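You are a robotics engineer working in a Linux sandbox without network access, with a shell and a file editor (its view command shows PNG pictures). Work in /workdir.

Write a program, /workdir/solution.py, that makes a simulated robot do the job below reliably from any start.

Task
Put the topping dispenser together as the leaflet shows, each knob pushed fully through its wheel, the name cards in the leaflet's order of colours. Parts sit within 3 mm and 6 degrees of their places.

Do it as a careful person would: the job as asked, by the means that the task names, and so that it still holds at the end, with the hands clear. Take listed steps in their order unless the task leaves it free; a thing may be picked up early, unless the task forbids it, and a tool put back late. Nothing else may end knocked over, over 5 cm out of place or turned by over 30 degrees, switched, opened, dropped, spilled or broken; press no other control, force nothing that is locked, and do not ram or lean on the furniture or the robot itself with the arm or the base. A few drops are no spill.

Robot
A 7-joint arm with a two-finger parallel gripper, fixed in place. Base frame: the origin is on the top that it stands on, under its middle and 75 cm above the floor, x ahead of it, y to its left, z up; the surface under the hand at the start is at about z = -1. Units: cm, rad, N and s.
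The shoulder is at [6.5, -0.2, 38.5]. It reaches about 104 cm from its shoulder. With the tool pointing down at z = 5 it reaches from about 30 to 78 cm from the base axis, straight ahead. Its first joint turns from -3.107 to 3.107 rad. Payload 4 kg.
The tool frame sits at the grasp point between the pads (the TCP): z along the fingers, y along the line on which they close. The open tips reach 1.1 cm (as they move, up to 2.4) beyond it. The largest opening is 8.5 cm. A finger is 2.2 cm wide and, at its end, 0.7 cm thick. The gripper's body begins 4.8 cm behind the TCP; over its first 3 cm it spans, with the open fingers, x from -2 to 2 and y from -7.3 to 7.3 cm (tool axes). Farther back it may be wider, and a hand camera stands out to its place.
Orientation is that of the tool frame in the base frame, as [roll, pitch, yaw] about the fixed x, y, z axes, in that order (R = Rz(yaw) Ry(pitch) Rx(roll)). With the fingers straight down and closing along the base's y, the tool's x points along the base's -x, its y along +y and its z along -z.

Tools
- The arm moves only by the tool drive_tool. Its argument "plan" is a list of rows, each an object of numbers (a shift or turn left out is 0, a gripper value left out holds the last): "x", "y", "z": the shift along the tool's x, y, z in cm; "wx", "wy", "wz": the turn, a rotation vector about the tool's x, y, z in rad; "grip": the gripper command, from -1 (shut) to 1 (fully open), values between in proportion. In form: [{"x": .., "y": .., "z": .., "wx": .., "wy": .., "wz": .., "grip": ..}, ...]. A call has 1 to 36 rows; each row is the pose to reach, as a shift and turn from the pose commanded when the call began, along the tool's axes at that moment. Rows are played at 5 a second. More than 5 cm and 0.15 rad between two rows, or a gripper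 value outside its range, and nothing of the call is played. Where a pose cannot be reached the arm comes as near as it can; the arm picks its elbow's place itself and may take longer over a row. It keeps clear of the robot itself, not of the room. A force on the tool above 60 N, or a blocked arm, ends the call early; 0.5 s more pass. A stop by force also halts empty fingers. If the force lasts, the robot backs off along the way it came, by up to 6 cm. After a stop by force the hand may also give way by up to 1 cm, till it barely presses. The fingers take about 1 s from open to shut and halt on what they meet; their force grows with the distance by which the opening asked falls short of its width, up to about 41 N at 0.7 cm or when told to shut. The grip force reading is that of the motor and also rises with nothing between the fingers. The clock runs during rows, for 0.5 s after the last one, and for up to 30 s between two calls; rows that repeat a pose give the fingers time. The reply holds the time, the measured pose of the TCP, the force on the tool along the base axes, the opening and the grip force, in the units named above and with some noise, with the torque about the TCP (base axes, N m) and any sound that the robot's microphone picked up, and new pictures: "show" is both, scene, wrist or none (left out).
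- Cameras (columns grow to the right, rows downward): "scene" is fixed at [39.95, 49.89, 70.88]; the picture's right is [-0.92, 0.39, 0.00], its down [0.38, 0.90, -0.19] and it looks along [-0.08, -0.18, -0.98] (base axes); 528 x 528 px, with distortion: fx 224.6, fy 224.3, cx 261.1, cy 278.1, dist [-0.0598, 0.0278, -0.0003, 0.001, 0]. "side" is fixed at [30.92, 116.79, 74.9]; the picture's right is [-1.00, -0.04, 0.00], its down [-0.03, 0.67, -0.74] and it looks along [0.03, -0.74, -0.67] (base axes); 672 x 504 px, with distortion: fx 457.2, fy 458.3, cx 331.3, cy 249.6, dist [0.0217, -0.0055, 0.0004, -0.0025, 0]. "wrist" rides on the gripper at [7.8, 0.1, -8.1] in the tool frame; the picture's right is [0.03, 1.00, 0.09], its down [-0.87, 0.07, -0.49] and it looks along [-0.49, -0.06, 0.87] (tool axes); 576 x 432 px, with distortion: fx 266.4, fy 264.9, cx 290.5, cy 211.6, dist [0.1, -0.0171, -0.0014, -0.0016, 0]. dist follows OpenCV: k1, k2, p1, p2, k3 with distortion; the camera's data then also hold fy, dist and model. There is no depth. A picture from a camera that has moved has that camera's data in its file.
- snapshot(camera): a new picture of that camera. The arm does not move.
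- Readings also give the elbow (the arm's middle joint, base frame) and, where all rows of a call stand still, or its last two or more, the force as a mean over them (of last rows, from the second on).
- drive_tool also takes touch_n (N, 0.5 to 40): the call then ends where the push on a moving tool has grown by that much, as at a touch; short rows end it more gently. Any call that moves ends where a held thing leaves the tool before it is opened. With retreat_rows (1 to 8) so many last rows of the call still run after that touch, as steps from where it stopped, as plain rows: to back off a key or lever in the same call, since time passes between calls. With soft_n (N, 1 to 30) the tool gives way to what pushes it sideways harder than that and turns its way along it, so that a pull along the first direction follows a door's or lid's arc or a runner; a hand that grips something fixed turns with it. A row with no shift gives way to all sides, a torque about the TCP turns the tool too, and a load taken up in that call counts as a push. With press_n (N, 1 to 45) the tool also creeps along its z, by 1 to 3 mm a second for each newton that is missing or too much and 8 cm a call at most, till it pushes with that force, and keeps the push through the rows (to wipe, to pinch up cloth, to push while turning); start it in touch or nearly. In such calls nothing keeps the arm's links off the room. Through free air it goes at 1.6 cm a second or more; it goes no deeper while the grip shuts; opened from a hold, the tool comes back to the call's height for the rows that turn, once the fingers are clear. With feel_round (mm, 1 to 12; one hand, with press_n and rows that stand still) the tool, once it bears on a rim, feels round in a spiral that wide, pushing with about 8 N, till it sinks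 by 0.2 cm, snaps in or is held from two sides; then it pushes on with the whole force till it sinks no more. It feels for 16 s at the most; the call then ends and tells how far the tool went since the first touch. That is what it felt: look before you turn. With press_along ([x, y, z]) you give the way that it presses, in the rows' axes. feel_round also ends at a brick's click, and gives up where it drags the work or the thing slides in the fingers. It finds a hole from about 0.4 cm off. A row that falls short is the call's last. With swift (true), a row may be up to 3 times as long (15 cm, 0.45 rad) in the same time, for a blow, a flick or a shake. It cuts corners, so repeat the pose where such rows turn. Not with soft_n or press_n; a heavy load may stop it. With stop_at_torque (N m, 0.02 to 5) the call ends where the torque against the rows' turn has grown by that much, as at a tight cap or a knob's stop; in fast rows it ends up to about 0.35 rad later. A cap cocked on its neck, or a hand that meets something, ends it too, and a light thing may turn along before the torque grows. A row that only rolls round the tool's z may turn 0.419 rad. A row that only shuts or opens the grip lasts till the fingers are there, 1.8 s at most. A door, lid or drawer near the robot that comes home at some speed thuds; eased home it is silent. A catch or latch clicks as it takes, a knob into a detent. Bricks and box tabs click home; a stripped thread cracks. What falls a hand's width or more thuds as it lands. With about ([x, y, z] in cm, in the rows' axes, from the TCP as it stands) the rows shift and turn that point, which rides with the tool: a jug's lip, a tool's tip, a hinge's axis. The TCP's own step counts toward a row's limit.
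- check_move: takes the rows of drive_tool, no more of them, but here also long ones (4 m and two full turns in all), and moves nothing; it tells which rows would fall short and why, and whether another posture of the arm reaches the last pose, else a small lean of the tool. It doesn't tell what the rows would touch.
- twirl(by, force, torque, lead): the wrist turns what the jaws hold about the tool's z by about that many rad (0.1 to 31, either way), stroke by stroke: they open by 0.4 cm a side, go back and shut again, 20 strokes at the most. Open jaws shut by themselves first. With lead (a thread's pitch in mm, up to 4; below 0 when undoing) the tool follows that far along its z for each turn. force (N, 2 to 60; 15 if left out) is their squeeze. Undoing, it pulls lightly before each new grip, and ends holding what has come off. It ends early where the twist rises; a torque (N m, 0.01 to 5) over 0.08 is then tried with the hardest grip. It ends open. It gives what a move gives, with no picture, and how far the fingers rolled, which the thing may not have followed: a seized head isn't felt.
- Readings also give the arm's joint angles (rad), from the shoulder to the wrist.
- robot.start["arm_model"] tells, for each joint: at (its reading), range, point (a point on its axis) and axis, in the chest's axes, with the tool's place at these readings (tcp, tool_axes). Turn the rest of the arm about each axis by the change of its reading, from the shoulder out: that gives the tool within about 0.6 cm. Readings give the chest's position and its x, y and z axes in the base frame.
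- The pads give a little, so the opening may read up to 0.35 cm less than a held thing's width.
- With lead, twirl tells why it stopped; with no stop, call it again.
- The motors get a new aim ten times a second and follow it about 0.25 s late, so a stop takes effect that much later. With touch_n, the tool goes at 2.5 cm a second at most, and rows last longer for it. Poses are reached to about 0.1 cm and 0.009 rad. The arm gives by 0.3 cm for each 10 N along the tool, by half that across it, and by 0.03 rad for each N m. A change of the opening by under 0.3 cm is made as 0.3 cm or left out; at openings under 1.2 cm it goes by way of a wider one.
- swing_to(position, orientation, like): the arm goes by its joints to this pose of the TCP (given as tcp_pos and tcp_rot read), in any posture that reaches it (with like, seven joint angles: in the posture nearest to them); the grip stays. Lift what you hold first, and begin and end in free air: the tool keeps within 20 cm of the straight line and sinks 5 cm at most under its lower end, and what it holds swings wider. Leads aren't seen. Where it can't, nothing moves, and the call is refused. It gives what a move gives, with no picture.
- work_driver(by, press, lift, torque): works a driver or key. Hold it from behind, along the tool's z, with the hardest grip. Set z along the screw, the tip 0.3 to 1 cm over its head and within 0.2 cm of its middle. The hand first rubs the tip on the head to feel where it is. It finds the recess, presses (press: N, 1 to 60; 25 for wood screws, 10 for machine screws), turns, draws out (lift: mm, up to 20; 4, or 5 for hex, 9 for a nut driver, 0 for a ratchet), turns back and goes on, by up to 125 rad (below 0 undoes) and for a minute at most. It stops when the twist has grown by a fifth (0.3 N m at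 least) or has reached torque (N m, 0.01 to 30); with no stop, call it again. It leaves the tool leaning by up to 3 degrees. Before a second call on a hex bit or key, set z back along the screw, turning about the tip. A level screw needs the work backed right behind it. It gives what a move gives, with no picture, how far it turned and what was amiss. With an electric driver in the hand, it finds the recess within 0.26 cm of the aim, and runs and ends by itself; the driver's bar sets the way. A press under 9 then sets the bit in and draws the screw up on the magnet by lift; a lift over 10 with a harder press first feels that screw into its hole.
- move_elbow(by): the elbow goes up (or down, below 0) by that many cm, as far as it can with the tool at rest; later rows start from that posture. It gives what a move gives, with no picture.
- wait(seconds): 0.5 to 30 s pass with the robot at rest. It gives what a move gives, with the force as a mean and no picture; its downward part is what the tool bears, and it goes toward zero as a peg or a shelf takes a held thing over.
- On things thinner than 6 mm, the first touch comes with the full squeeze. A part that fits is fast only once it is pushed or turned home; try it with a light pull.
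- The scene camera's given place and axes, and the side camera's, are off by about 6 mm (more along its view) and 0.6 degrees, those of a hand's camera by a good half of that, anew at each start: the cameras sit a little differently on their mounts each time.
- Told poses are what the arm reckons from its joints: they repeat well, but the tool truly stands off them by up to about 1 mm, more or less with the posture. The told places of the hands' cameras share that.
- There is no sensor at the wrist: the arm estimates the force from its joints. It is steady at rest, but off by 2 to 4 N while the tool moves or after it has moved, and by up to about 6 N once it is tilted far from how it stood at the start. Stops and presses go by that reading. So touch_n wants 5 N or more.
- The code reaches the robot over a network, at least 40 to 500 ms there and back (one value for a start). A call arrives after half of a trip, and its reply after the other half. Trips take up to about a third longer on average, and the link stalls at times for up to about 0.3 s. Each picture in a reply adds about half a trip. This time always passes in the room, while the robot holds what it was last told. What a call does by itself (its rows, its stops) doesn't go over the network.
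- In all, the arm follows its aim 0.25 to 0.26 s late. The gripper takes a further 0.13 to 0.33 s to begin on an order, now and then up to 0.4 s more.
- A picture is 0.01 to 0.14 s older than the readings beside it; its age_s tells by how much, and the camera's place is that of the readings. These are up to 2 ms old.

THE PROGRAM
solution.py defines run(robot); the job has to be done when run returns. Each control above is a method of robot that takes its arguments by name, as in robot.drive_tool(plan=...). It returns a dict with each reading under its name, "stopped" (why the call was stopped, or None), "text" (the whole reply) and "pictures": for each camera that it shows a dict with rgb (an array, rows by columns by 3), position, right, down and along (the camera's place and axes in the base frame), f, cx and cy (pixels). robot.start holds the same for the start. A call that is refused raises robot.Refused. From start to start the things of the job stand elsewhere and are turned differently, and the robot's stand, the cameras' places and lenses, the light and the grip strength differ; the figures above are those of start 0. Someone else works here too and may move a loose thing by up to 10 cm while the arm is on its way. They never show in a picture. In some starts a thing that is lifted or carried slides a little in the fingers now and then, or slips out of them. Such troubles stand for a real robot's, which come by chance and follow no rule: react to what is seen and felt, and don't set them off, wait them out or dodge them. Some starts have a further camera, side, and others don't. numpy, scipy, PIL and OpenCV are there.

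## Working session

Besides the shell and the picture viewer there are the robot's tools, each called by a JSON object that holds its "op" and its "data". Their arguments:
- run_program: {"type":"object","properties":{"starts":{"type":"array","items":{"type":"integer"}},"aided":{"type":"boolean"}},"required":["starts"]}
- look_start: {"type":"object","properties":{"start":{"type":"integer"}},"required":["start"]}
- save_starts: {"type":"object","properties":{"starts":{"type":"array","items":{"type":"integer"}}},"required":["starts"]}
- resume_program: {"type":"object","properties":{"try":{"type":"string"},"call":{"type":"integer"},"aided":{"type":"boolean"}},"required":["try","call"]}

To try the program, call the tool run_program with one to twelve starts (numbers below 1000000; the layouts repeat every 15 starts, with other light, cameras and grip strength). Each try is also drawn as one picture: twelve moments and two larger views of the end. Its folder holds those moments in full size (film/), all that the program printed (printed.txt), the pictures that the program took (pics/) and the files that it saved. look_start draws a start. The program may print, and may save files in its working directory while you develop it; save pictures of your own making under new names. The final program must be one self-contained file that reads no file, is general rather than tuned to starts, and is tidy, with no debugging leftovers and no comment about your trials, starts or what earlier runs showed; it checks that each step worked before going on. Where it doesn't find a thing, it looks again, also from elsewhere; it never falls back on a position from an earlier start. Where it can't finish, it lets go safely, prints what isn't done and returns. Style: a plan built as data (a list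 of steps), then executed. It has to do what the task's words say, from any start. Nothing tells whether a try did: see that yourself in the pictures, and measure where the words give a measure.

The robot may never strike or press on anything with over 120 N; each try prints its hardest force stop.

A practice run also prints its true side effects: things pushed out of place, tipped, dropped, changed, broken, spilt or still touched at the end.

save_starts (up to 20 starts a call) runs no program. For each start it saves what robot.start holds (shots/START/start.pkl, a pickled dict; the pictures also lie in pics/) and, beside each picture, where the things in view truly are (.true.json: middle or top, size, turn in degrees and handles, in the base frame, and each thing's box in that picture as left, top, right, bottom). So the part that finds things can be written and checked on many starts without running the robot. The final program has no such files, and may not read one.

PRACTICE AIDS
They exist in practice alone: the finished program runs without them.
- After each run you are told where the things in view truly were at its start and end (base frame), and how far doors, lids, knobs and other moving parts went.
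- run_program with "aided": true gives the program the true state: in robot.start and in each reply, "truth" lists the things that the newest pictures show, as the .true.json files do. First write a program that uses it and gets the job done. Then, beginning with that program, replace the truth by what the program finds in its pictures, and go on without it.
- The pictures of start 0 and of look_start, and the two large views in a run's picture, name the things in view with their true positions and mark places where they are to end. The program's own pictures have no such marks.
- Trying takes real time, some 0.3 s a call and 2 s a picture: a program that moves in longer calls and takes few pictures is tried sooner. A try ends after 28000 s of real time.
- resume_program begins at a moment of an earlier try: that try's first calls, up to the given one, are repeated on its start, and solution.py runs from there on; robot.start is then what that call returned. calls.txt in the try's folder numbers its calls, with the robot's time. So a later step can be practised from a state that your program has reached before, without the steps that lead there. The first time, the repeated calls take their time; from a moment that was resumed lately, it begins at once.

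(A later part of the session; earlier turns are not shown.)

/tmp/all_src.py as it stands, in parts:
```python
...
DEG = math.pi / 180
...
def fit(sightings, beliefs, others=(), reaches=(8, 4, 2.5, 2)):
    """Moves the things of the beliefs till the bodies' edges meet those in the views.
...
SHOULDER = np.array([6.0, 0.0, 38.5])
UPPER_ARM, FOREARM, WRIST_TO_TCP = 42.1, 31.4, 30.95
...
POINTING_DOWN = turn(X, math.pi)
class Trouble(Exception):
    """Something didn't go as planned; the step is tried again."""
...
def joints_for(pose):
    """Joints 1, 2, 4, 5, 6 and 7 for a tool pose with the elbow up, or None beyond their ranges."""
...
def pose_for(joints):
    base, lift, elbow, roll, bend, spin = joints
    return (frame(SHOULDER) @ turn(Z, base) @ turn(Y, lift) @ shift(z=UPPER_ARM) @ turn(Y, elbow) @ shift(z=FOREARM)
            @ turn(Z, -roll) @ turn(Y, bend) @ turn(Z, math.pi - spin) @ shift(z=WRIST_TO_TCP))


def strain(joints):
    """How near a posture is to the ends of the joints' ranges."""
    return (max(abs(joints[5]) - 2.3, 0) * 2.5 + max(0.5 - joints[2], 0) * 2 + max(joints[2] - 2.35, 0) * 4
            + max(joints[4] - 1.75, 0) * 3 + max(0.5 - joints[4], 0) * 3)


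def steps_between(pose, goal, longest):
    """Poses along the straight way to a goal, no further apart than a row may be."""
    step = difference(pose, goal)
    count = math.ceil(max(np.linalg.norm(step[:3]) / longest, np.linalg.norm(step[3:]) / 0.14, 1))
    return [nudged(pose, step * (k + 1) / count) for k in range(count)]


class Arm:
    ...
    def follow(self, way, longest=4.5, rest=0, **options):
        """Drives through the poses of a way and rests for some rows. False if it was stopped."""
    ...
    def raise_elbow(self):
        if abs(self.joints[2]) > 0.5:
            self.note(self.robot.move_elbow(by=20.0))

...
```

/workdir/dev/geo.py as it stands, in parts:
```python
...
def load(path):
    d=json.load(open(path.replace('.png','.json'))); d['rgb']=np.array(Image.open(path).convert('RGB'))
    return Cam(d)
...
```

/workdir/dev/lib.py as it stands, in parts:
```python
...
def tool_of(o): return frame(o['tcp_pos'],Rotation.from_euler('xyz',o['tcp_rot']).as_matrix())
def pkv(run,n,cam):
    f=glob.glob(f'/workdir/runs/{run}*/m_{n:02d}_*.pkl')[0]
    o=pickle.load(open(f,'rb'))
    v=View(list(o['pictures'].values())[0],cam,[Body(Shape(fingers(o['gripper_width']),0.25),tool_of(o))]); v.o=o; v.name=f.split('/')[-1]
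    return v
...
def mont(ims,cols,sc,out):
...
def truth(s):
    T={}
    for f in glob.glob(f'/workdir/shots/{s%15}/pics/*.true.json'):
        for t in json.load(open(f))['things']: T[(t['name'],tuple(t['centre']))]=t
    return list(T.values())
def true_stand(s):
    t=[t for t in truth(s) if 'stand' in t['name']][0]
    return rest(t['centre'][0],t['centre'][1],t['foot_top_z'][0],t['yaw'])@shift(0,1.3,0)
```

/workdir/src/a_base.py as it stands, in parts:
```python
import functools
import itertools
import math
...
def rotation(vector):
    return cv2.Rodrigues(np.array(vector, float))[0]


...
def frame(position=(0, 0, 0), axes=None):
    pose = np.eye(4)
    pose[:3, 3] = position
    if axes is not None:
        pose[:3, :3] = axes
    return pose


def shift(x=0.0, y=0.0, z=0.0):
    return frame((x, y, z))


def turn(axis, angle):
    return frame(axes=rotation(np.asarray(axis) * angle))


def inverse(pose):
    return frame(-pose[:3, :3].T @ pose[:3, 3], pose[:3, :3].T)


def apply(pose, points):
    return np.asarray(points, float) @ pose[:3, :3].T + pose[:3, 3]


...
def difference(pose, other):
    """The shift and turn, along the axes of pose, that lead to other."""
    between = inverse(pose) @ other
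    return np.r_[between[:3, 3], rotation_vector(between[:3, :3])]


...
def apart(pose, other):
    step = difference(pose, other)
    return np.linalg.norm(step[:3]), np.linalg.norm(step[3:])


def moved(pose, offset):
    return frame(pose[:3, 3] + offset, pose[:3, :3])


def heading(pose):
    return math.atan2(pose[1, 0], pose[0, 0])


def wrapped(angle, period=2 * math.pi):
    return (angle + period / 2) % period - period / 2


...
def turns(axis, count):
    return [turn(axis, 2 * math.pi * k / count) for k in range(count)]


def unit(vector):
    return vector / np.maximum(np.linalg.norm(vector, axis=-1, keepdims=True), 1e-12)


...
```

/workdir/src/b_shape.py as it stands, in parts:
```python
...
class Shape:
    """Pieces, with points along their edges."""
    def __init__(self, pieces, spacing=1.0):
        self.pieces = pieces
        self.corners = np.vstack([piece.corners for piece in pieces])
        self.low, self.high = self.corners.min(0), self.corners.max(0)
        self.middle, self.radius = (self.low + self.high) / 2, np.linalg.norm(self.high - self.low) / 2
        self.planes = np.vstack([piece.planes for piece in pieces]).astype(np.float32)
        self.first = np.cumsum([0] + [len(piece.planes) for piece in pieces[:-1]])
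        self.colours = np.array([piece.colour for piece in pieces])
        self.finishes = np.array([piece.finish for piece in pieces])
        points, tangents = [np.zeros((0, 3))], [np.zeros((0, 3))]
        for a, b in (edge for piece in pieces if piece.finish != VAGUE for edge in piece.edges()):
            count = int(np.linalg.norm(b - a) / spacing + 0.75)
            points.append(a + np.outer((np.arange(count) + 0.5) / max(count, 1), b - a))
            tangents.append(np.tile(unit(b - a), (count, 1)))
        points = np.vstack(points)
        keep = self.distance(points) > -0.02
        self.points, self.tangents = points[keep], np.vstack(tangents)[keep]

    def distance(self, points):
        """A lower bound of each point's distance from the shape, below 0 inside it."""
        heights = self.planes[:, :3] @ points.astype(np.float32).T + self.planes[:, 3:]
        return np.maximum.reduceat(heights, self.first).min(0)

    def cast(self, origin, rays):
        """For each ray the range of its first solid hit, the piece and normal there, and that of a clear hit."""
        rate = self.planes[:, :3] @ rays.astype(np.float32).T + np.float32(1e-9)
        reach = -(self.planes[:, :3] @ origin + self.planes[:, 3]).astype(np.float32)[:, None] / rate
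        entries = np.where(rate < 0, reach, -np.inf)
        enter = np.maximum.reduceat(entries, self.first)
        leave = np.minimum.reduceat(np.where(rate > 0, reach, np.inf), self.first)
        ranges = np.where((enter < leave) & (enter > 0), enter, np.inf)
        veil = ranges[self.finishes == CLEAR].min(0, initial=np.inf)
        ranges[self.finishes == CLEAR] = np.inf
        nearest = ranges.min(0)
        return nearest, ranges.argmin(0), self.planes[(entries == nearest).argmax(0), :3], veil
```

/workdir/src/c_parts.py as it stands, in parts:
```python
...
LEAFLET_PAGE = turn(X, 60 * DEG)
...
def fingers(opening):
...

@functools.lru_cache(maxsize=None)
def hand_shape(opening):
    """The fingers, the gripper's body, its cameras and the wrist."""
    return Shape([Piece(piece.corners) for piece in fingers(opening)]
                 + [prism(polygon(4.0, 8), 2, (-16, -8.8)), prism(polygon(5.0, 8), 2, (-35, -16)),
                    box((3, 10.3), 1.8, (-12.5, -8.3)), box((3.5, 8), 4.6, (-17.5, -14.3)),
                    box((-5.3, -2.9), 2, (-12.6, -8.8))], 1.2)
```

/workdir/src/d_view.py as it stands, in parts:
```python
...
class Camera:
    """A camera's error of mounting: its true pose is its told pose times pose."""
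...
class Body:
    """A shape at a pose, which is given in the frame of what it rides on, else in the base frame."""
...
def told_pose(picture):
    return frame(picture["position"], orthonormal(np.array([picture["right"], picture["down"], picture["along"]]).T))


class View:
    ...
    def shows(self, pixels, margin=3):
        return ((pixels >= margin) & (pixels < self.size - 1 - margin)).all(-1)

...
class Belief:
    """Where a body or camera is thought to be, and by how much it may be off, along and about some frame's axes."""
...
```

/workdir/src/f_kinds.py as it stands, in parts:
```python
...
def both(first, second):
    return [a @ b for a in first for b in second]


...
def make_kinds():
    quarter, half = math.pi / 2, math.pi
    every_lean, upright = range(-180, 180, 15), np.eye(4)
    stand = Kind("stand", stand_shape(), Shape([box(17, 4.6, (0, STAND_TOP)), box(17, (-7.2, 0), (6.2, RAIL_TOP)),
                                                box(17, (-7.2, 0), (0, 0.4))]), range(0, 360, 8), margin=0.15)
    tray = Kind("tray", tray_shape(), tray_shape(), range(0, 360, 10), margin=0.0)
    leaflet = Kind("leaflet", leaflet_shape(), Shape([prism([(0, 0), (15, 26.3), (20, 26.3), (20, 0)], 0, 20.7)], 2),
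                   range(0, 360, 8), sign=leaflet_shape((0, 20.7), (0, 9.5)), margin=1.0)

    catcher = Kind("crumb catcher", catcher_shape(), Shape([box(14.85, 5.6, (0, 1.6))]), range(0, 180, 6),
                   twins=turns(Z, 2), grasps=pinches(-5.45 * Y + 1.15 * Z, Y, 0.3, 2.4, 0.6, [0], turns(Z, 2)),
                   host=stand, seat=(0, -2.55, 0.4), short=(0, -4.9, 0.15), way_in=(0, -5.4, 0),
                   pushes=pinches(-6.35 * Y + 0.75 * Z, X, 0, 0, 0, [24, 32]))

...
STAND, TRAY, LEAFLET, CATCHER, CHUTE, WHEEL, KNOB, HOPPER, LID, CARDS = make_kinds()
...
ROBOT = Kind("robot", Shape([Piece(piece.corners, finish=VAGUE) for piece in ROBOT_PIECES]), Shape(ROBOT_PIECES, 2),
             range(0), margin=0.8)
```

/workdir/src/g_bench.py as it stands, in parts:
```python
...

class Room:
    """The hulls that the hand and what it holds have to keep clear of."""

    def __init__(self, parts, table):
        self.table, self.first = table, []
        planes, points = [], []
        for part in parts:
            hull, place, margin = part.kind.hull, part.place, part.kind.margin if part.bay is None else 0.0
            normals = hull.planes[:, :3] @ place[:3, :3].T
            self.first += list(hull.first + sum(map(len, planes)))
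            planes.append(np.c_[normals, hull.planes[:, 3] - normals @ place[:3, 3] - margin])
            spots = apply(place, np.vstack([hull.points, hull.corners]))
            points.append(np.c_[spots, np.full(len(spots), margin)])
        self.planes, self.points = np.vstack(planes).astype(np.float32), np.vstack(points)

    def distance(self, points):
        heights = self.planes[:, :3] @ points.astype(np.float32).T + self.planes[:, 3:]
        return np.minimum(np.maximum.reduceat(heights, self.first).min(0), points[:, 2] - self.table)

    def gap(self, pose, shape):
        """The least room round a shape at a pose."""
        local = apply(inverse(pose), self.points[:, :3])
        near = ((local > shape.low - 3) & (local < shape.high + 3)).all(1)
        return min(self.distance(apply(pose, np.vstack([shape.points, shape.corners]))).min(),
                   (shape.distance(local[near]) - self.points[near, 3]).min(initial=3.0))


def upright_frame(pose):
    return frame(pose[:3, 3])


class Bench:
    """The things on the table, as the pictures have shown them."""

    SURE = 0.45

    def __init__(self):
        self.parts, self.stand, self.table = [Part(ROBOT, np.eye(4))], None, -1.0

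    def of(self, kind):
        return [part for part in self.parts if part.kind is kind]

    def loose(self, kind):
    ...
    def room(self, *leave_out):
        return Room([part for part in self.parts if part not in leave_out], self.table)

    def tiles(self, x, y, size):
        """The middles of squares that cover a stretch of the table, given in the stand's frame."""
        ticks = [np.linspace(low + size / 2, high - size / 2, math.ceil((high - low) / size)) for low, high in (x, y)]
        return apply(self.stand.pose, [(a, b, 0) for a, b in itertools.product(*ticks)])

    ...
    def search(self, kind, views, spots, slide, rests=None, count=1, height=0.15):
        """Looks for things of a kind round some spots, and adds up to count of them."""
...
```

```bash
cd /workdir; cat dev/lib.py dev/t2.py; cat solution.py; ls; ls runs; ls shots
```

```text
import os
for _k in ("OMP_NUM_THREADS","OPENBLAS_NUM_THREADS"): os.environ[_k]="1"
import glob,pickle,json,sys,os
from PIL import Image
_src=''.join(open(f).read() for f in sorted(glob.glob('/workdir/src/*.py')))
open('/tmp/all_src.py','w').write(_src)
exec(compile(_src,'/tmp/all_src.py','exec'))
np.set_printoptions(precision=3,suppress=True,linewidth=170)
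def tool_of(o): return frame(o['tcp_pos'],Rotation.from_euler('xyz',o['tcp_rot']).as_matrix())
def pkv(run,n,cam):
    f=glob.glob(f'/workdir/runs/{run}*/m_{n:02d}_*.pkl')[0]
    o=pickle.load(open(f,'rb'))
    v=View(list(o['pictures'].values())[0],cam,[Body(Shape(fingers(o['gripper_width']),0.25),tool_of(o))]); v.o=o; v.name=f.split('/')[-1]
    return v
def overlay(view,bodies,others=(),sc=2,crop=True,gamma=0.8):
    im=cv2.resize(view.rgb,None,fx=sc,fy=sc,interpolation=cv2.INTER_CUBIC); im=(255*(im/255.)**gamma).astype(np.uint8)
    allp=[]
    for b in bodies:
        o=Outline(view,b,others,most=2000)
        if not len(o.points): continue
        o.search(2.5); r=o.residuals()[0]; px=o.locate()[1]; allp.append(px)
        for p,s,m in zip(px,o.strength,r):
            col=(255,0,0) if s==0 else (0,255,0) if abs(m)<0.7 else (255,255,0)
            q=(p+0.5)*sc-0.5
            cv2.circle(im,(int(round(q[0])),int(round(q[1]))),1,col,-1)
    if crop and allp:
        a=np.vstack(allp); lo=np.maximum(a.min(0)-25,0)*sc; hi=(a.max(0)+25)*sc
        im=im[int(lo[1]):int(hi[1]),int(lo[0]):int(hi[0])]
    return np.ascontiguousarray(im)
def mont(ims,cols,sc,out):
    ims=[cv2.resize(i,None,fx=sc,fy=sc,interpolation=cv2.INTER_CUBIC if sc>1 else cv2.INTER_AREA) if sc!=1 else i for i in ims]
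    rows=[ims[i:i+cols] for i in range(0,len(ims),cols)]
    W=np.zeros((sum(max(i.shape[0] for i in r) for r in rows),max(sum(i.shape[1] for i in r) for r in rows),3),np.uint8); y=0
    for r in rows:
        x=0
        for i in r: W[y:y+i.shape[0],x:x+i.shape[1]]=i; x+=i.shape[1]
        y+=max(i.shape[0] for i in r)
    Image.fromarray(W).save('/workdir/v/'+out)
def plane(v,pose,ax,at,ur,vr,s=40,grid=1.0,gamma=0.7):
    """view rectified on the plane axis ax = at of pose; first other axis to the right, second upward"""
    a=np.arange(ur[0],ur[1],1/s);b=np.arange(vr[1],vr[0],-1/s)
    A,B=np.meshgrid(a,b); P=np.insert(np.stack([A,B],-1),ax,at,axis=-1)
    uv=v.project(apply(pose,P)).astype(np.float32)
    im=cv2.remap(v.rgb,uv[...,0],uv[...,1],cv2.INTER_CUBIC); im=(255*(im/255.)**gamma).astype(np.uint8)
    xs=np.arange(np.ceil(ur[0]/grid)*grid,ur[1],grid); ys=np.arange(np.ceil(vr[0]/grid)*grid,vr[1],grid)
    for x in xs:
        for y in ys:
            cv2.drawMarker(im,(int(round((x-ur[0])*s)),int(round((vr[1]-y)*s))),(255,0,255) if abs(x)<1e-6 or abs(y)<1e-6 else (255,255,0),cv2.MARKER_CROSS,5,1)
        cv2.putText(im,f'{x:g}',(int((x-ur[0])*s)-4,12),0,0.4,(255,0,0),1)
    for y in ys: cv2.putText(im,f'{y:g}',(1,int((vr[1]-y)*s)+4),0,0.4,(255,0,0),1)
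    return im
def edge_report(sight,others=(),reach=4,minn=6):
    """per straight edge: the 2-dof offset that the views ask for"""
    G={}
    for v,b in sight:
        o=Outline(v,b,others,most=5000)
        if not len(o.points): continue
        o.search(reach); r,J,_=o.residuals()
        for p,t,s,m,j in zip(o.points,o.tangents,o.strength,r,J):
            if s<0.3: continue
            t=t*np.sign(t[np.abs(t).argmax()]); base=p-t*(p@t)
            G.setdefault((tuple(t.round(2)+0.),tuple(base.round(2)+0.)),[]).append((m,*j[:3]))
    for k,L in sorted(G.items()):
        if len(L)<minn: continue
        L=np.array(L); w=np.ones(len(L))
        for _ in range(6):
            N=L[:,1:].T@(L[:,1:]*w[:,None])+np.eye(3)*4; d=np.linalg.solve(N,L[:,1:].T@(L[:,0]*w)); w=1/(1+((L[:,0]-L[:,1:]@d)/0.5)**2)
        print(np.array(k[0]),np.array(k[1]),'n',len(L),'->',(np.array(k[1])+d).round(2),'sd',np.sqrt(np.diag(np.linalg.inv(N))).round(2))
def rest(x,y,z,yaw): return shift(x,y,z)@turn(Z,yaw*DEG)
def truth(s):
    T={}
    for f in glob.glob(f'/workdir/shots/{s%15}/pics/*.true.json'):
        for t in json.load(open(f))['things']: T[(t['name'],tuple(t['centre']))]=t
    return list(T.values())
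def true_stand(s):
    t=[t for t in truth(s) if 'stand' in t['name']][0]
    return rest(t['centre'][0],t['centre'][1],t['foot_top_z'][0],t['yaw'])@shift(0,1.3,0)
from lib import *
import time
for s in (15,16,17,18):
    cam=Camera(); B=Bench(); vs=[pkv(f'009_start{s}',n,cam) for n in range(1,8)]
    t0=time.time()
    spots=[apply(frame(SHOULDER*(1,1,0))@turn(Z,b*DEG),(30,0,0)) for b in (-45,0,45)]
    B.stand,=B.search(STAND,vs,spots,14,height=0.6)
    fit([(v,B.stand) for v in vs],[Belief(B.stand,1,(0.02,0.02,3)),Belief(cam,0.35,0.35)],B.parts); B.table=B.stand.pose[2,3]
    print(s,'stand',difference(true_stand(s),B.stand.pose),difference(np.eye(4),cam.pose),round(time.time()-t0,1))
    def rep(name,L):
        global t0
        out=[]
        for p in L:
            mid=apply(p.pose,p.shape.middle)
            d=min([(np.linalg.norm(mid[:2]-t['centre'][:2]),wrapped(heading(p.pose)/DEG-t['yaw'],180)) for t in truth(s) if t['name'].endswith(p.kind.name.split()[-1])]+[(99,0)])
            out.append(f'{p.merit[0]:.2f}/{p.merit[1]:.2f}'+(f'[{d[0]:.1f} {d[1]:.0f}]' if d[0]<2 else f'({mid[0]:.0f},{mid[1]:.0f},{heading(p.pose)/DEG:.0f})'))
        print('  ',name,f'{time.time()-t0:.1f}s',*out); t0=time.time()
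    t0=time.time()
    for kind,n,sl in ((LEAFLET,1,14),(TRAY,1,14),(CATCHER,1,14),(LID,3,7),(WHEEL,3,7),(CHUTE,3,7),(HOPPER,3,7)):
        rep(kind.name,B.search(kind,vs,B.tiles((-50,66),(-30,30),2*sl),sl,count=n))
    T=B.of(TRAY)[0]
    rep('knob',B.search(KNOB,vs,apply(T.pose,[(x,-7,0) for x in (-7.6,0,7.6)]),4.5,[shift(z=2.25)],3))
    for c,k in CARDS.items(): rep(c,B.search(k,vs,apply(T.pose,[(x,0,0) for x in (-7.6,0,7.6)]),2,[shift(z=0.4)]))
import sys
sys.path.insert(0,'/workdir/dev')
from lib import *
def run(robot):
    a=Arm(robot); n=[0]
    def snap(name):
        o=dict(a.reply); o['pictures']=robot.snapshot(camera='wrist')['pictures']; n[0]+=1
        pickle.dump(o,open(f'm_{n[0]:02d}_{name}.pkl','wb'))
    def go(goal):
        j0=a.posture(); j1=joints_for(goal)
        if j1 is None: print('unreachable'); return False
        k=1
        while True:
            way=[pose_for(j0+(j1-j0)*(i+1)/k) for i in range(k)]
            if all(len(steps_between(p,q,4.5))==1 for p,q in zip([a.pose]+way,way)): break
            k+=1
        t=a.reply['time']
        ok=a.follow(way,rest=1); print(ok,round(a.reply['time']-t,1),j1,a.joints,np.round(apart(a.pose,goal),3),a.stopped)
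        return ok
    pickle.dump(robot.start,open('m_00_start.pkl','wb'))
    a.follow([moved(a.pose,Z*(42-a.pose[2,3]))])
    b0=joints_for(a.pose)[0]
    B=[-75,-50,-25,0,25,50,75]
    if b0>0: B=B[::-1]
    side=1 if b0>0 else -1
    for b in B:
        goal=shift(6,0,0)@turn(Z,b*DEG)@shift(50,0,42)@turn(Z,side*90*DEG)@turn(Y,-15*DEG)@POINTING_DOWN
        if go(goal): snap('survey')
dev
pics
runs
shots
solution.py
src
start0
v
002_start2
003_start0
004_start7
006_start14
007_start14
008_start14
009_start15
009_start16
009_start17
009_start18
0
1
10
11
12
13
14
15
16
17
18
19
2
20
21
22
24
25
26
27
28
29
3
30
31
32
33
34
4
5
6
7
8
9
```

View /workdir/start0/pics/000_scene.png

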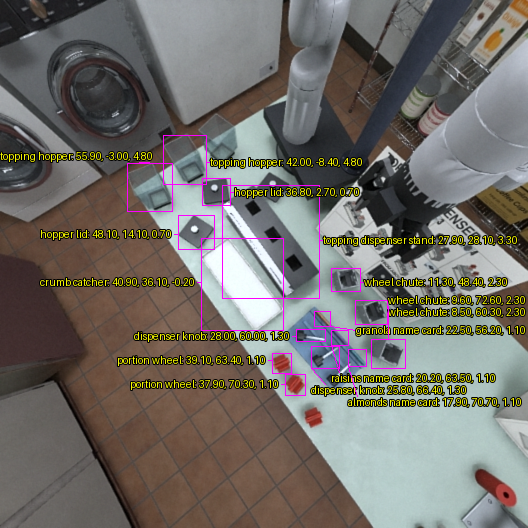

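View /workdir/start0/pics/000_side.png

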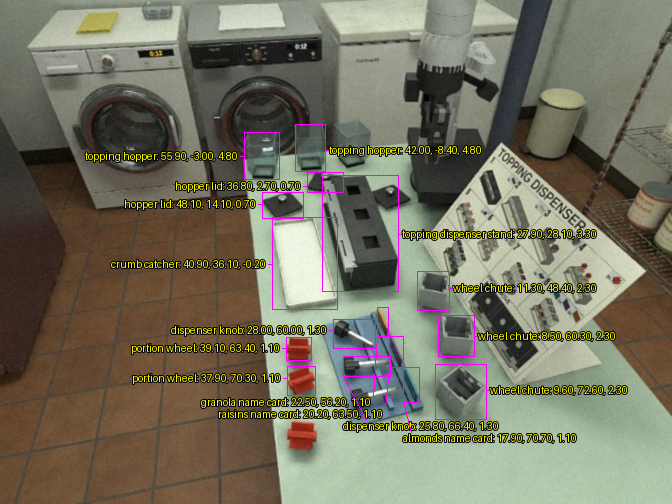

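```bash
cd /workdir/dev; cat > t3.py <<'E'
from lib import *
import collections
R=collections.defaultdict(list)
for s in range(15):
    S=true_stand(s); I=inverse(S)
    row=[]
    for t in truth(s):
        p=apply(I,t['centre']); R[t['name']].append((s,*p[:2],wrapped(t['yaw']-heading(S)/DEG,360)))
    sh=apply(I,SHOULDER)
    print(s,'stand',S[:3,3],round(heading(S)/DEG),'shoulder in stand',sh[:2].round(0), ' | '.join(f"{t['name'].split()[-1][:3]} {apply(I,t['centre'])[0]:.0f},{apply(I,t['centre'])[1]:.0f}" for t in sorted(truth(s),key=lambda t:t['name'].split()[-1]) if 'stand' not in t['name']))
E
python t3.py; python -c "
import json;print(json.dumps(json.load(open('/workdir/shots/0/pics/'+__import__('os').listdir('/workdir/shots/0/pics')[0].split('_')[0]+'_scene.true.json'))['things'][:3]))"
```

```text
0 stand [26.624 27.852 -1.   ] 101 shoulder in stand [-23.  26.] car 29,-1 | car 36,-0 | car 44,0 | cat 5,-16 | chu 23,11 | chu 35,12 | chu 47,8 | hop -36,-23 | hop -39,-8 | kno 31,-7 | kno 38,-7 | lid -18,-18 | lid -27,-5 | whe 33,-19 | whe 40,-19
1 stand [27.107 22.036 -0.3  ] 84 shoulder in stand [-24.  19.] car 32,-5 | car 25,-5 | car 40,-6 | cat -1,-23 | chu 25,6 | chu 33,1 | chu 25,-25 | hop -38,-29 | hop -36,-15 | kno 23,-10 | kno 30,-11 | lid -27,-27 | lid -23,-15 | whe 44,9 | whe 37,-23
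2 stand [35.265 13.603  0.   ] 46 shoulder in stand [-30.  12.] car 39,-6 | car 31,-7 | car 23,-8 | cat 5,-24 | chu 44,-25 | chu 28,-28 | chu 42,3 | hop -35,-32 | hop -39,-22 | kno 26,-15 | kno 31,-14 | lid -20,-33 | lid -22,-21 | whe 32,4 | whe 38,-27
3 stand [26.801 13.445  0.   ] 88 shoulder in stand [-14.  20.] car 33,-4 | car 48,-3 | car 41,-3 | cat 3,-22 | chu 25,2 | chu 36,7 | chu 34,-24 | hop -35,-28 | hop -35,-10 | kno 33,-11 | kno 39,-9 | lid -20,-23 | lid -24,-11 | whe 27,-24 | whe 49,9
4 stand [25.    23.423 -0.4  ] 89 shoulder in stand [-24.  19.] car 35,-8 | car 42,-8 | car 27,-8 | cat -7,-22 | chu 22,0 | chu 30,-31 | chu 43,-1 | hop -44,-24 | hop -40,-14 | kno 28,-14 | kno 33,-14 | lid -30,-26 | lid -27,-14 | whe 23,-26 | whe 33,5
5 stand [29.919 -0.147 -0.7  ] 49 shoulder in stand [-16.  18.] car 27,-10 | car 34,-10 | car 42,-11 | cat -0,-24 | chu 23,-2 | chu 20,-27 | chu 40,-33 | hop -42,-22 | hop -40,-9 | kno 27,-16 | kno 34,-17 | lid -27,-23 | lid -24,-12 | whe 31,-1 | whe 27,-33
6 stand [36.964  6.302 -0.1  ] 72 shoulder in stand [-16.  28.] car 36,-15 | car 21,-13 | car 29,-14 | cat -10,-18 | chu 25,-6 | chu 34,-6 | chu 43,-9 | hop -46,-14 | hop -45,1 | kno 22,-20 | kno 27,-21 | lid -32,-15 | lid -31,-0 | whe 17,-32 | whe 23,-35
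7 stand [31.516 15.803 -0.8  ] 81 shoulder in stand [-20.  23.] car 38,6 | car 24,2 | car 31,4 | cat 2,-18 | chu 37,-15 | chu 31,11 | chu 28,-16 | hop -37,-23 | hop -37,-10 | kno 24,-4 | kno 33,-3 | lid -20,-21 | lid -23,-8 | whe 42,13 | whe 24,9
8 stand [24.412 25.471 -0.1  ] 114 shoulder in stand [-16.  27.] car 32,-24 | car 25,-21 | car 18,-18 | cat -5,-20 | chu 23,-1 | chu 31,-8 | chu 11,-33 | hop -49,-7 | hop -45,6 | kno 16,-24 | kno 24,-26 | lid -32,-14 | lid -32,-2 | whe 41,-10 | whe 21,-39
9 stand [23.624 18.648 -0.5  ] 79 shoulder in stand [-22.  14.] car 42,9 | car 36,5 | car 29,1 | cat 9,-20 | chu 28,-17 | chu 22,18 | chu 49,-11 | hop -27,-38 | hop -33,-25 | kno 32,-5 | kno 39,-1 | lid -10,-30 | lid -16,-19 | whe 26,9 | whe 40,-12
10 stand [36.322 -5.973 -0.6  ] 56 shoulder in stand [-12.  28.] car 32,-20 | car 39,-23 | car 25,-16 | cat -11,-17 | chu 8,-28 | chu 33,-3 | chu 44,-14 | hop -45,-11 | hop -43,3 | kno 23,-22 | kno 29,-26 | lid -34,-12 | lid -31,0 | whe 23,-6 | whe 15,-35
11 stand [ 28.41  -20.742  -0.8  ] 27 shoulder in stand [-11.  29.] car 39,2 | car 24,-1 | car 31,0 | cat 1,-17 | chu 24,14 | chu 32,8 | chu 37,-18 | hop -36,-22 | hop -36,-8 | kno 25,-6 | kno 32,-6 | lid -24,-20 | lid -24,-8 | whe 47,-18 | whe 30,-17
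12 stand [35.364  4.696 -0.5  ] 40 shoulder in stand [-26.  15.] car 42,6 | car 34,4 | car 27,2 | cat 6,-23 | chu 39,-15 | chu 31,11 | chu 31,-17 | hop -36,-36 | hop -40,-19 | kno 30,-5 | kno 36,-3 | lid -22,-32 | lid -25,-20 | whe 39,14 | whe 51,-12
13 stand [31.419 -8.847 -0.2  ] 49 shoulder in stand [-10.  25.] car 37,-12 | car 29,-10 | car 44,-13 | cat -4,-20 | chu 31,-29 | chu 42,-33 | chu 23,-1 | hop -42,-15 | hop -41,0 | kno 28,-17 | kno 36,-18 | lid -30,-16 | lid -25,-4 | whe 46,-0 | whe 21,-26
14 stand [21.244 20.264 -0.3  ] 105 shoulder in stand [-16.  20.] car 27,-13 | car 35,-14 | car 42,-15 | cat -6,-17 | chu 28,2 | chu 16,-16 | chu 17,-30 | hop -46,-16 | hop -40,-0 | kno 26,-19 | kno 34,-21 | lid -31,-18 | lid -26,-5 | whe 35,-2 | whe 46,0
[{"name": "topping dispenser stand", "centre": [27.9, 28.1, 3.3], "size": [34.0, 11.8, 8.6], "yaw": 101.0, "tilt": 0, "foot_top_z": [-1.0, 7.6], "box": [222, 185, 319, 298]}, {"name": "crumb catcher", "centre": [40.9, 36.1, -0.2], "size": [29.7, 11.2, 1.6], "yaw": 104.0, "tilt": 0, "foot_top_z": [-1.0, 0.6], "box": [201, 238, 283, 330]}, {"name": "granola name card", "centre": [22.5, 56.2, 1.1], "size": [5.6, 0.4, 3.4], "yaw": 107.0, "tilt": 0, "foot_top_z": [-0.6, 2.8], "box": [314, 311, 330, 326]}]
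```

```bash
cd /workdir/dev; cat > t4.py <<'E'
from lib import *
cam=Camera()
mont([pkv('009_start17',n,cam).rgb for n in range(1,8)]+[pickle.load(open('/workdir/runs/009_start17/m_00_start.pkl','rb'))['pictures']['scene']['rgb']],3,0.9,'a.png')
E
python t4.py
```

```text
(no output)
```

View /workdir/v/a.png

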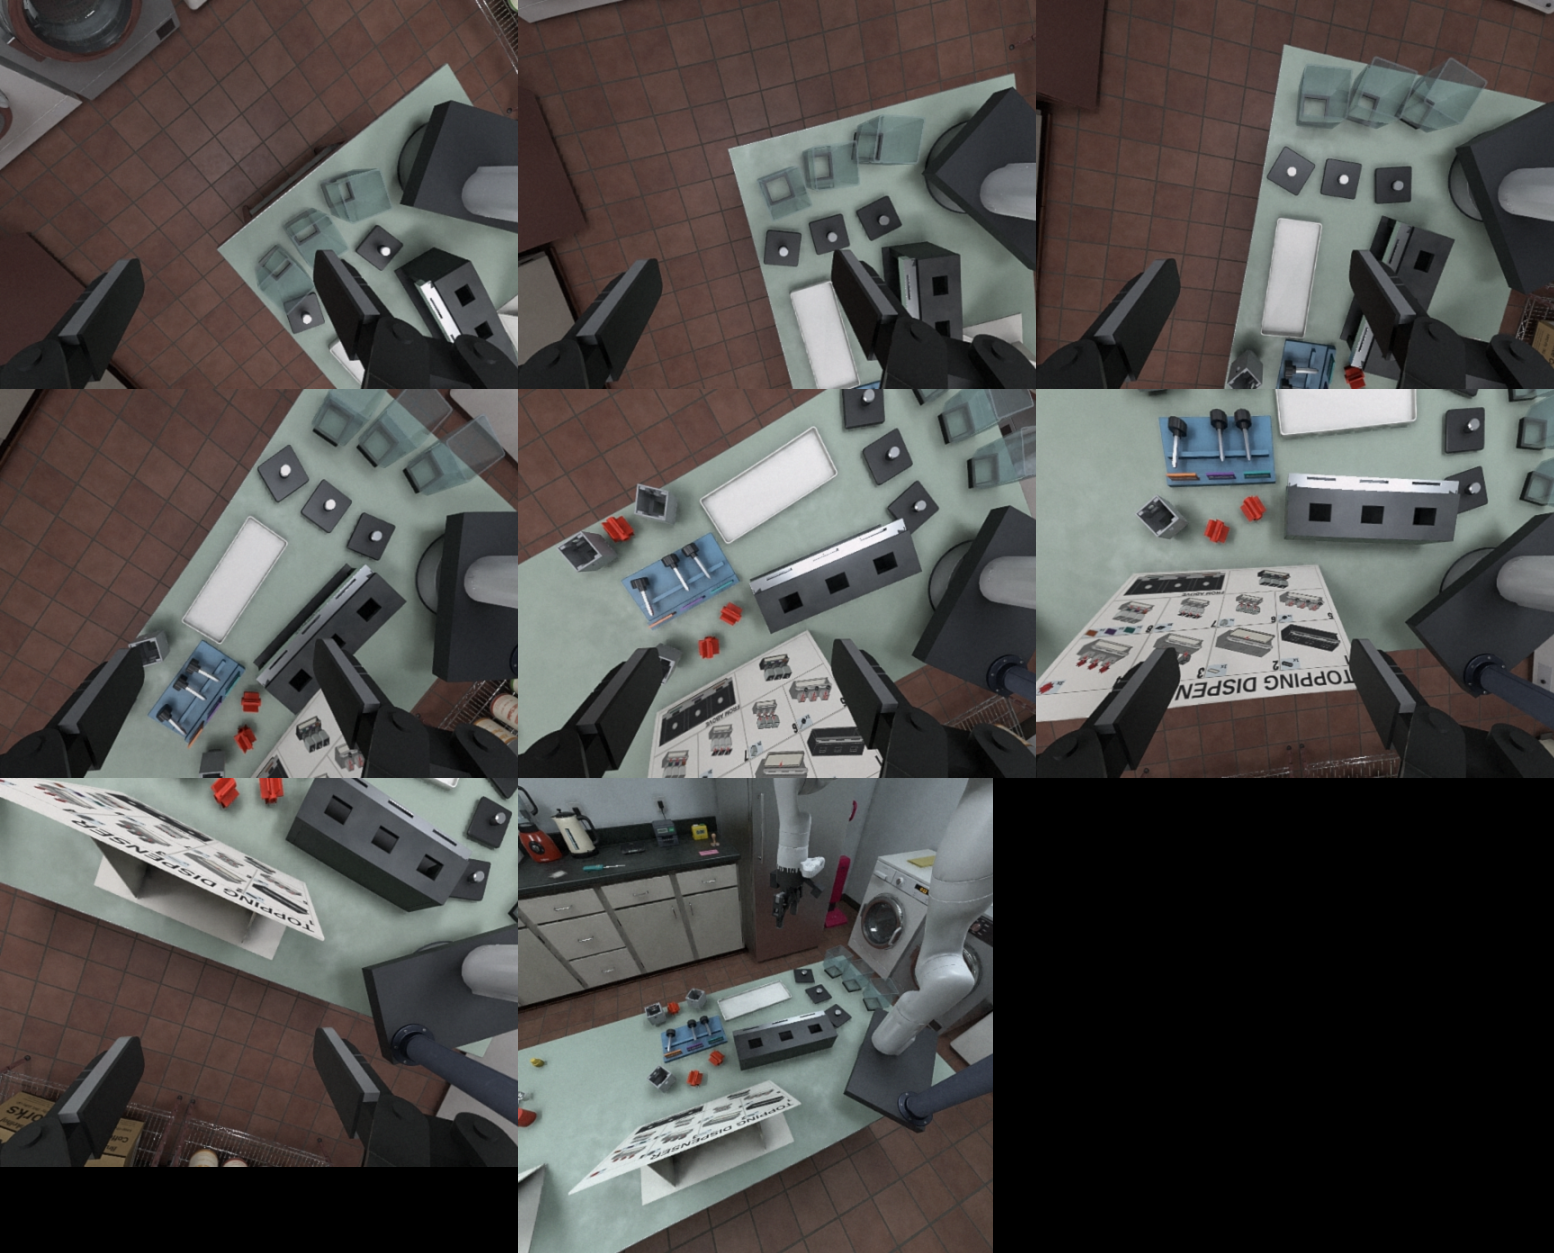

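```bash
cd /workdir; df -h . | tail -1; nproc; ls runs/009_start15 runs/009_start15/pics | head -40; head -8 runs/009_start15/calls.txt | cut -c1-200; cat runs/009_start15/pics/$(ls runs/009_start15/pics | grep -v true | grep json | tail -1)
```

```text
/dev/vda        252G  1.8G   80G   3% /
2
runs/009_start15:
calls.txt
film
film.png
m_00_start.pkl
m_01_survey.pkl
m_02_survey.pkl
m_03_survey.pkl
m_04_survey.pkl
m_05_survey.pkl
m_06_survey.pkl
m_07_survey.pkl
pics
printed.txt
solution.py

runs/009_start15/pics:
000_scene.json
000_scene.png
000_side.json
000_side.png
000_wrist.json
000_wrist.png
003_wrist.json
003_wrist.png
006_wrist.json
006_wrist.png
008_wrist.json
008_wrist.png
010_wrist.json
010_wrist.png
013_wrist.json
013_wrist.png
015_wrist.json
015_wrist.png
017_wrist.json
017_wrist.png
1 1.0 s drive_tool
2 3.5 s drive_tool
3 3.6 s snapshot
4 5.4 s drive_tool
5 5.5 s snapshot
6 7.3 s drive_tool
7 7.3 s snapshot
8 9.2 s drive_tool
{"position": [23.77, -47.18, 51.57], "right": [0.2893, -0.9551, -0.0639], "down": [-0.9253, -0.2961, 0.2371], "along": [-0.2453, -0.0095, -0.9693], "f": 242.0, "cx": 294.1, "cy": 219.5, "fy": 242.7, "dist": [0.058, -0.0198, -0.0, -0.0003, 0], "model": "radial", "age_s": 0.035}
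```

```bash
cd /workdir; python - <<'E'
import re
p='src/b_shape.py'; s=open(p).read()
s=s.replace("""        self.points, self.tangents = points[keep], np.vstack(tangents)[keep]
""","""        self.points, self.tangents = points[keep], np.vstack(tangents)[keep]
        self.skin = np.vstack([self.points, self.corners])
""")
s=s.replace("""    def cast(self, origin, rays):""","""    def gap(self, other, pose, most):
        \"\"\"The room between this shape and another at a pose in its frame, up to most.\"\"\"
        for shape, points in ((self, apply(pose, other.skin)), (other, apply(inverse(pose), self.skin))):
            near = ((points > shape.low - most) & (points < shape.high + most)).all(1)
            most = shape.distance(points[near]).min(initial=most)
        return most

    def cast(self, origin, rays):""")
open(p,'w').write(s)
p='src/g_bench.py'; s=open(p).read()
a=s.index('class Room:'); b=s.index('def upright_frame')
s=s[:a]+'''class Room:
    """The hulls that the hand and what it holds have to keep clear of."""

    def __init__(self, parts, floor):
        self.floor, self.hulls = floor, [part.kind.hull for part in parts]
        self.inverses = [inverse(part.place) for part in parts]
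        self.margins = [part.kind.margin if part.on is None else 0.0 for part in parts]
        self.middles = np.array([apply(part.place, part.kind.hull.middle) for part in parts])
        self.radii = np.array([hull.radius for hull in self.hulls]) + self.margins

    def gap(self, pose, shape, most=2.0):
        """The least room round a shape at a pose, up to most."""
        most = min((shape.corners @ pose[2, :3]).min() + pose[2, 3] - self.floor, most)
        for k in np.flatnonzero(shape.distance(apply(inverse(pose), self.middles)) - self.radii < most):
            most = self.hulls[k].gap(shape, self.inverses[k] @ pose, most + self.margins[k]) - self.margins[k]
        return most


'''+s[b:]
open(p,'w').write(s)
E
cat > src/h_hand.py <<'E'

# ----------------------------------------------------------------------------------------------
# The hand: where it may go, and what its camera sees
# ----------------------------------------------------------------------------------------------

SIGHT = rotation(-15 * DEG * Y) @ Z  # between the fingertips and the top of the picture, in the tool frame
LEANS = [np.eye(4)] + [turn(rotation(Z * way * DEG) @ X, lean * DEG)
                       for lean in (15, 30, 45) for way in range(0, 360, 45)]
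ATTITUDES = both(turns(Z, 16), [POINTING_DOWN @ lean for lean in LEANS])


def within_reach(pose):
    """The pose, drawn in or pushed out as far as the arm needs."""
    out = pose[:3, 3] - WRIST_TO_TCP * pose[:3, 2] - SHOULDER
    radius = math.hypot(*out[:2])
    wanted = min(max(radius, 16.0), math.sqrt(max(72.0 ** 2 - out[2] ** 2, 16.0 ** 2)))
    return moved(pose, out * (1, 1, 0) * (wanted / radius - 1))


def sweep(joints, goal):
    """Poses along the way on which all joints move evenly, no further apart than a row may be."""
    for count in itertools.count(max(math.ceil(np.abs(goal - joints).max() / 0.2), 1), 2):
        way = [pose_for(joints + (goal - joints) * k / count) for k in range(count + 1)]
        if all(cm < 4.5 and rad < 0.14 for cm, rad in map(apart, way, way[1:])):
            return way[1:]


class Hand:
    ROOMY = 1.5

    def __init__(self, robot, bench):
        self.arm, self.bench, self.camera = Arm(robot), bench, Camera()
        self.mount = inverse(self.arm.pose) @ told_pose(robot.start["pictures"]["wrist"])
        self.held = None

    def gap(self, pose, room):
        """The room round the hand and what it holds."""
        gap = room.gap(pose, hand_shape(round(self.arm.opening, 1)))
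        return gap if self.held is None else room.gap(pose @ self.held.pose, self.held.kind.hull, gap)

    def route(self, goal):
        """The lowest clear way to a pose: up, across and down."""
        room, start = self.bench.room(), self.arm.pose
        needs = [min(self.gap(pose, room), self.ROOMY) - 0.2 for pose in (start, goal)]
        for height in (0, 8, 13, 18, 24, 30, 36, 44):
            up, down = (pose if pose[2, 3] > height else within_reach(moved(pose, Z * (height - pose[2, 3])))
                        for pose in (start, goal))
            first, last = joints_for(up), joints_for(down)
            if first is None or last is None:
                continue
            first[5] = self.arm.joints[6] + wrapped(first[5] - self.arm.joints[6])
            legs = steps_between(start, up, 3), sweep(first, last), steps_between(down, goal, 3)
            across = min(needs) if apart(start, goal)[0] < 4 else self.ROOMY - 0.2
            if all(self.gap(pose, room) > need for leg, need in zip(legs, (needs[0], across, needs[1])) for pose in leg):
                return legs[0] + [up] * (up is not start) + legs[1] + [down] * (down is not goal) + legs[2]
        raise Trouble("there is no clear way for the hand")

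    def go(self, goal):
        self.arm.raise_elbow()
        if not self.arm.follow(self.route(goal), rest=1):
            raise Trouble(f"the arm was stopped on its way ({self.arm.stopped})")

    def look(self):
        picture = self.arm.robot.snapshot(camera="wrist")["pictures"]["wrist"]
        tool = told_pose(picture) @ inverse(self.mount)
        return View(picture, self.camera, [Body(finger_shape(round(self.arm.opening, 1)), tool)])

    def look_at(self, target, distance, dislike):
        """Looks at a point from the free pose that is least disliked."""
        room, now, options = self.bench.room(), self.arm.joints[[0, 1, 3, 4, 5, 6]], []
        for attitude in ATTITUDES:
            pose = moved(attitude, target - attitude[:3, :3] @ (self.mount[:3, 3] + distance * SIGHT))
            joints = joints_for(pose)
            if joints is not None:
                options.append((dislike(pose) + 0.3 * strain(joints) + 0.03 * np.abs(joints - now).sum(), pose))
        for _, pose in sorted(options, key=lambda option: option[0]):
            if self.gap(pose, room) > self.ROOMY:
                self.go(pose)
                return self.look()
        raise Trouble("the camera can't be brought into place")


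def along(direction):
    """Dislikes poses by how far their line of sight is from a direction."""
    return lambda pose: np.linalg.norm(pose[:3, :3] @ SIGHT - unit(np.array(direction, float)))


def unlike(earlier):
    """Dislikes poses by how like they are to one of some earlier ones."""
    return lambda pose: -min((np.linalg.norm(pose[2, :3] - other[2, :3]) + 0.5 * np.linalg.norm(pose[:2, 0] - other[:2, 0])
                              + np.linalg.norm(pose[:2, 2] - other[:2, 2]) for other in earlier), default=0)
E
python - <<'E'
p='/workdir/src/c_parts.py'; s=open(p).read()
s=s.replace('''@functools.lru_cache(maxsize=None)
def hand_shape''','''@functools.lru_cache(maxsize=None)
def finger_shape(opening):
    return Shape(fingers(opening), 0.25)


@functools.lru_cache(maxsize=None)
def hand_shape''')
open(p,'w').write(s)
E
cat > src/i_survey.py <<'E'

# ----------------------------------------------------------------------------------------------
# The first look round
# ----------------------------------------------------------------------------------------------

BAYS = (-1, 0, 1)
WORK_AREA = (-52, 60), (-42, 24)  # in the stand's frame


class Survey:
    def __init__(self, hand):
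        self.hand, self.bench, self.views = hand, hand.bench, []

    def find_stand(self):
        """Sweeps high over the table till the stand shows."""
        bench, side = self.bench, math.copysign(1, self.hand.arm.pose[1, 3])
        bench.headroom = 29.0
        for bearing in (25, -25, 60, 0, -60, 90, -90):
            facing = frame(SHOULDER * (1, 1, 0)) @ turn(Z, side * bearing * DEG)
            self.hand.go(facing @ shift(46, 0, 40) @ turn(Z, side * 90 * DEG) @ turn(Y, -15 * DEG) @ POINTING_DOWN)
            self.views.append(self.hand.look())
            if len(self.views) > 1 and bench.search(STAND, self.views, [
                    apply(frame(SHOULDER) @ turn(Z, k * 40 * DEG), 32 * X) for k in range(-2, 3)], 14, height=0.6):
                bench.stand, = bench.of(STAND)
                return bench.level()
        raise Trouble("the stand wasn't found")

    def overlook(self, size, distance, direction):
        for spot in self.bench.tiles(*WORK_AREA, size):
            with contextlib.suppress(Trouble):
                self.views.append(self.hand.look_at(spot, distance, along(direction)))

    def calibrate(self):
        """Finds the camera's error of mounting and the table's height from unlike views of the stand."""
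        bench, poses, views = self.bench, [], []
        for _ in range(7):
            views.append(self.hand.look_at(apply(bench.stand.pose, (0, -2, 7)), 24, unlike(poses)))
            poses.append(self.hand.arm.pose)
        beliefs = [Belief(bench.stand, 1, (0.02, 0.02, 2)), Belief(self.hand.camera, 0.4, 0.4)]
        for reaches in ((10, 6, 4, 2.5), (3, 2.5, 2, 2)):
            agreement = fit([(view, bench.stand) for view in views], beliefs, bench.parts, reaches)
        if agreement < 0.45:
            raise Trouble("the stand can't be made out")
        bench.level()
        self.views += views
E
python - <<'E'
p='/workdir/src/a_base.py'; s=open(p).read()
s=s.replace("import functools\n","import contextlib\nimport functools\n"); open(p,'w').write(s)
p='/workdir/src/g_bench.py'; s=open(p).read()
s=s.replace("""np.eye(4))], None, -1.0
""","""np.eye(4))], None, -1.0
        self.headroom = 0.0  # kept over the table for things that haven't been found yet
""")
s=s.replace("""if part not in leave_out], self.table)
""","""if part not in leave_out], self.table + self.headroom)

    def level(self):
        \"\"\"Sets the stand level, and takes the table's height from it.\"\"\"
        self.stand.pose = frame(self.stand.pose[:3, 3]) @ turn(Z, heading(self.stand.pose))
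        self.table = self.stand.pose[2, 3]
""")
s=s.replace("""        return apply(self.stand.pose, [(a, b, 0) for a, b in itertools.product(*ticks)])""","""        return apply(self.stand.pose, [(a, b, 0) for k, a in enumerate(ticks[0]) for b in ticks[1][::(-1) ** k]])""")
s=s.replace("SURE = 0.45","SURE = 0.55")
open(p,'w').write(s)
p='/workdir/src/f_kinds.py'; s=open(p).read()
s=s.replace("range(0, 360, 10), margin=0.0)","range(0, 360, 10), margin=0.0,\n                lookalikes=[upright, shift(y=-11.2) @ turn(Z, half)])")
open(p,'w').write(s)
E
cat >> dev/lib.py <<'E'

KINDS={k.name:k for k in [STAND,TRAY,LEAFLET,CATCHER,CHUTE,WHEEL,KNOB,HOPPER,LID,ROBOT,*CARDS.values()]}
class Proxy:
    """records the calls"""
    def __init__(s,robot,n=0): s.r=robot; s.start=robot.start; s.Refused=robot.Refused; s.n=n; s.log=open('log.txt','w',buffering=1); s.rec=open('rec.pkl','wb'); s.dump('start',{},robot.start); s.t=0
    def dump(s,name,kw,o):
        o=dict(o); o['pictures']={c:{k:v for k,v in p.items() if k!='rgb'} for c,p in o.get('pictures',{}).items()}
        pickle.dump((s.n,name,kw,o),s.rec); s.rec.flush()
    def say(s,*a): print(f'[{s.n} {s.t:.0f}s]',*a,file=s.log)
    def __getattr__(s,name):
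        def call(**kw):
            o=getattr(s.r,name)(**kw); s.n+=1; s.dump(name,kw,o); s.t=o.get('time',s.t)
            if name!='snapshot':
                s.say('   ',name,len(kw.get('plan',[])),{k:v for k,v in kw.items() if k!='plan'} or '',np.round(o['tcp_pos'],2),'F',o['force'],'w',o['gripper_width'],o['grip_force'],o['stopped'] or '')
            return o
        return call
def records(run):
    d=glob.glob(f'/workdir/runs/{run}*')[0]; f=open(d+'/rec.pkl','rb'); R={}
    while True:
        try: n,name,kw,o=pickle.load(f)
        except EOFError: return d,R
        R[n]=(name,kw,o)
def picture(d,R,n):
    p=dict(R[n][2]['pictures']['wrist']); p['rgb']=np.array(Image.open(f'{d}/pics/{n:03d}_wrist.png').convert('RGB')); return p
def all_views(run,cam):
    d,R=records(run); mount=inverse(tool_of(R[0][2]))@told_pose(R[0][2]['pictures']['wrist']); V={}; w=8.5
    for n,(name,kw,o) in R.items():
        w=o.get('gripper_width',w)
        if name=='snapshot':
            p=picture(d,R,n); V[n]=View(p,cam,[Body(finger_shape(round(w,1)),told_pose(p)@inverse(mount))]); V[n].n=n
    return V
E
cat > solution.py <<'E'
import sys
sys.path.insert(0,'/workdir/dev')
from lib import *
def run(robot):
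    r=Proxy(robot); B=Bench(); h=Hand(r,B); S=Survey(h)
    S.find_stand(); r.say('stand',B.stand.pose[:3,3],B.stand.merit)
    S.overlook(33,42,-Z); r.say('overlooked')
    L=B.search(LEAFLET,S.views,B.tiles((-30,66),(-6,44),28),14)
    r.say('leaflet',[p.merit for p in L])
    if L:
        B.headroom=13
        S.calibrate(); r.say('cal',B.stand.pose[:3,3],difference(np.eye(4),h.camera.pose))
        h.look_at(apply(L[0].pose@LEAFLET_PAGE,(10.5,4,0)),28,along(L[0].pose[:3,:3]@(0,1,-1)))
        T=B.search(TRAY,S.views,B.tiles(*WORK_AREA,28),14)
        if T:
            B.headroom=9
            for d in ((0,1,-1.5),(0,-1,-2)): h.look_at(apply(T[0].pose,(0,-4,1)),26,along(T[0].pose[:3,:3]@d))
    print(r.n,r.t,B.table,len(L))
E
cd dev; python -c "
from lib import *
import time
B=Bench(); r=B.room(); t=time.time()
for i in range(100): g=r.gap(shift(25,0,10)@POINTING_DOWN,hand_shape(8.5))
print(g,(time.time()-t)*10,'ms',len(hand_shape(8.5).skin),len(ATTITUDES))"
```

```text
2.0 0.14874935150146484 ms 733 400
```

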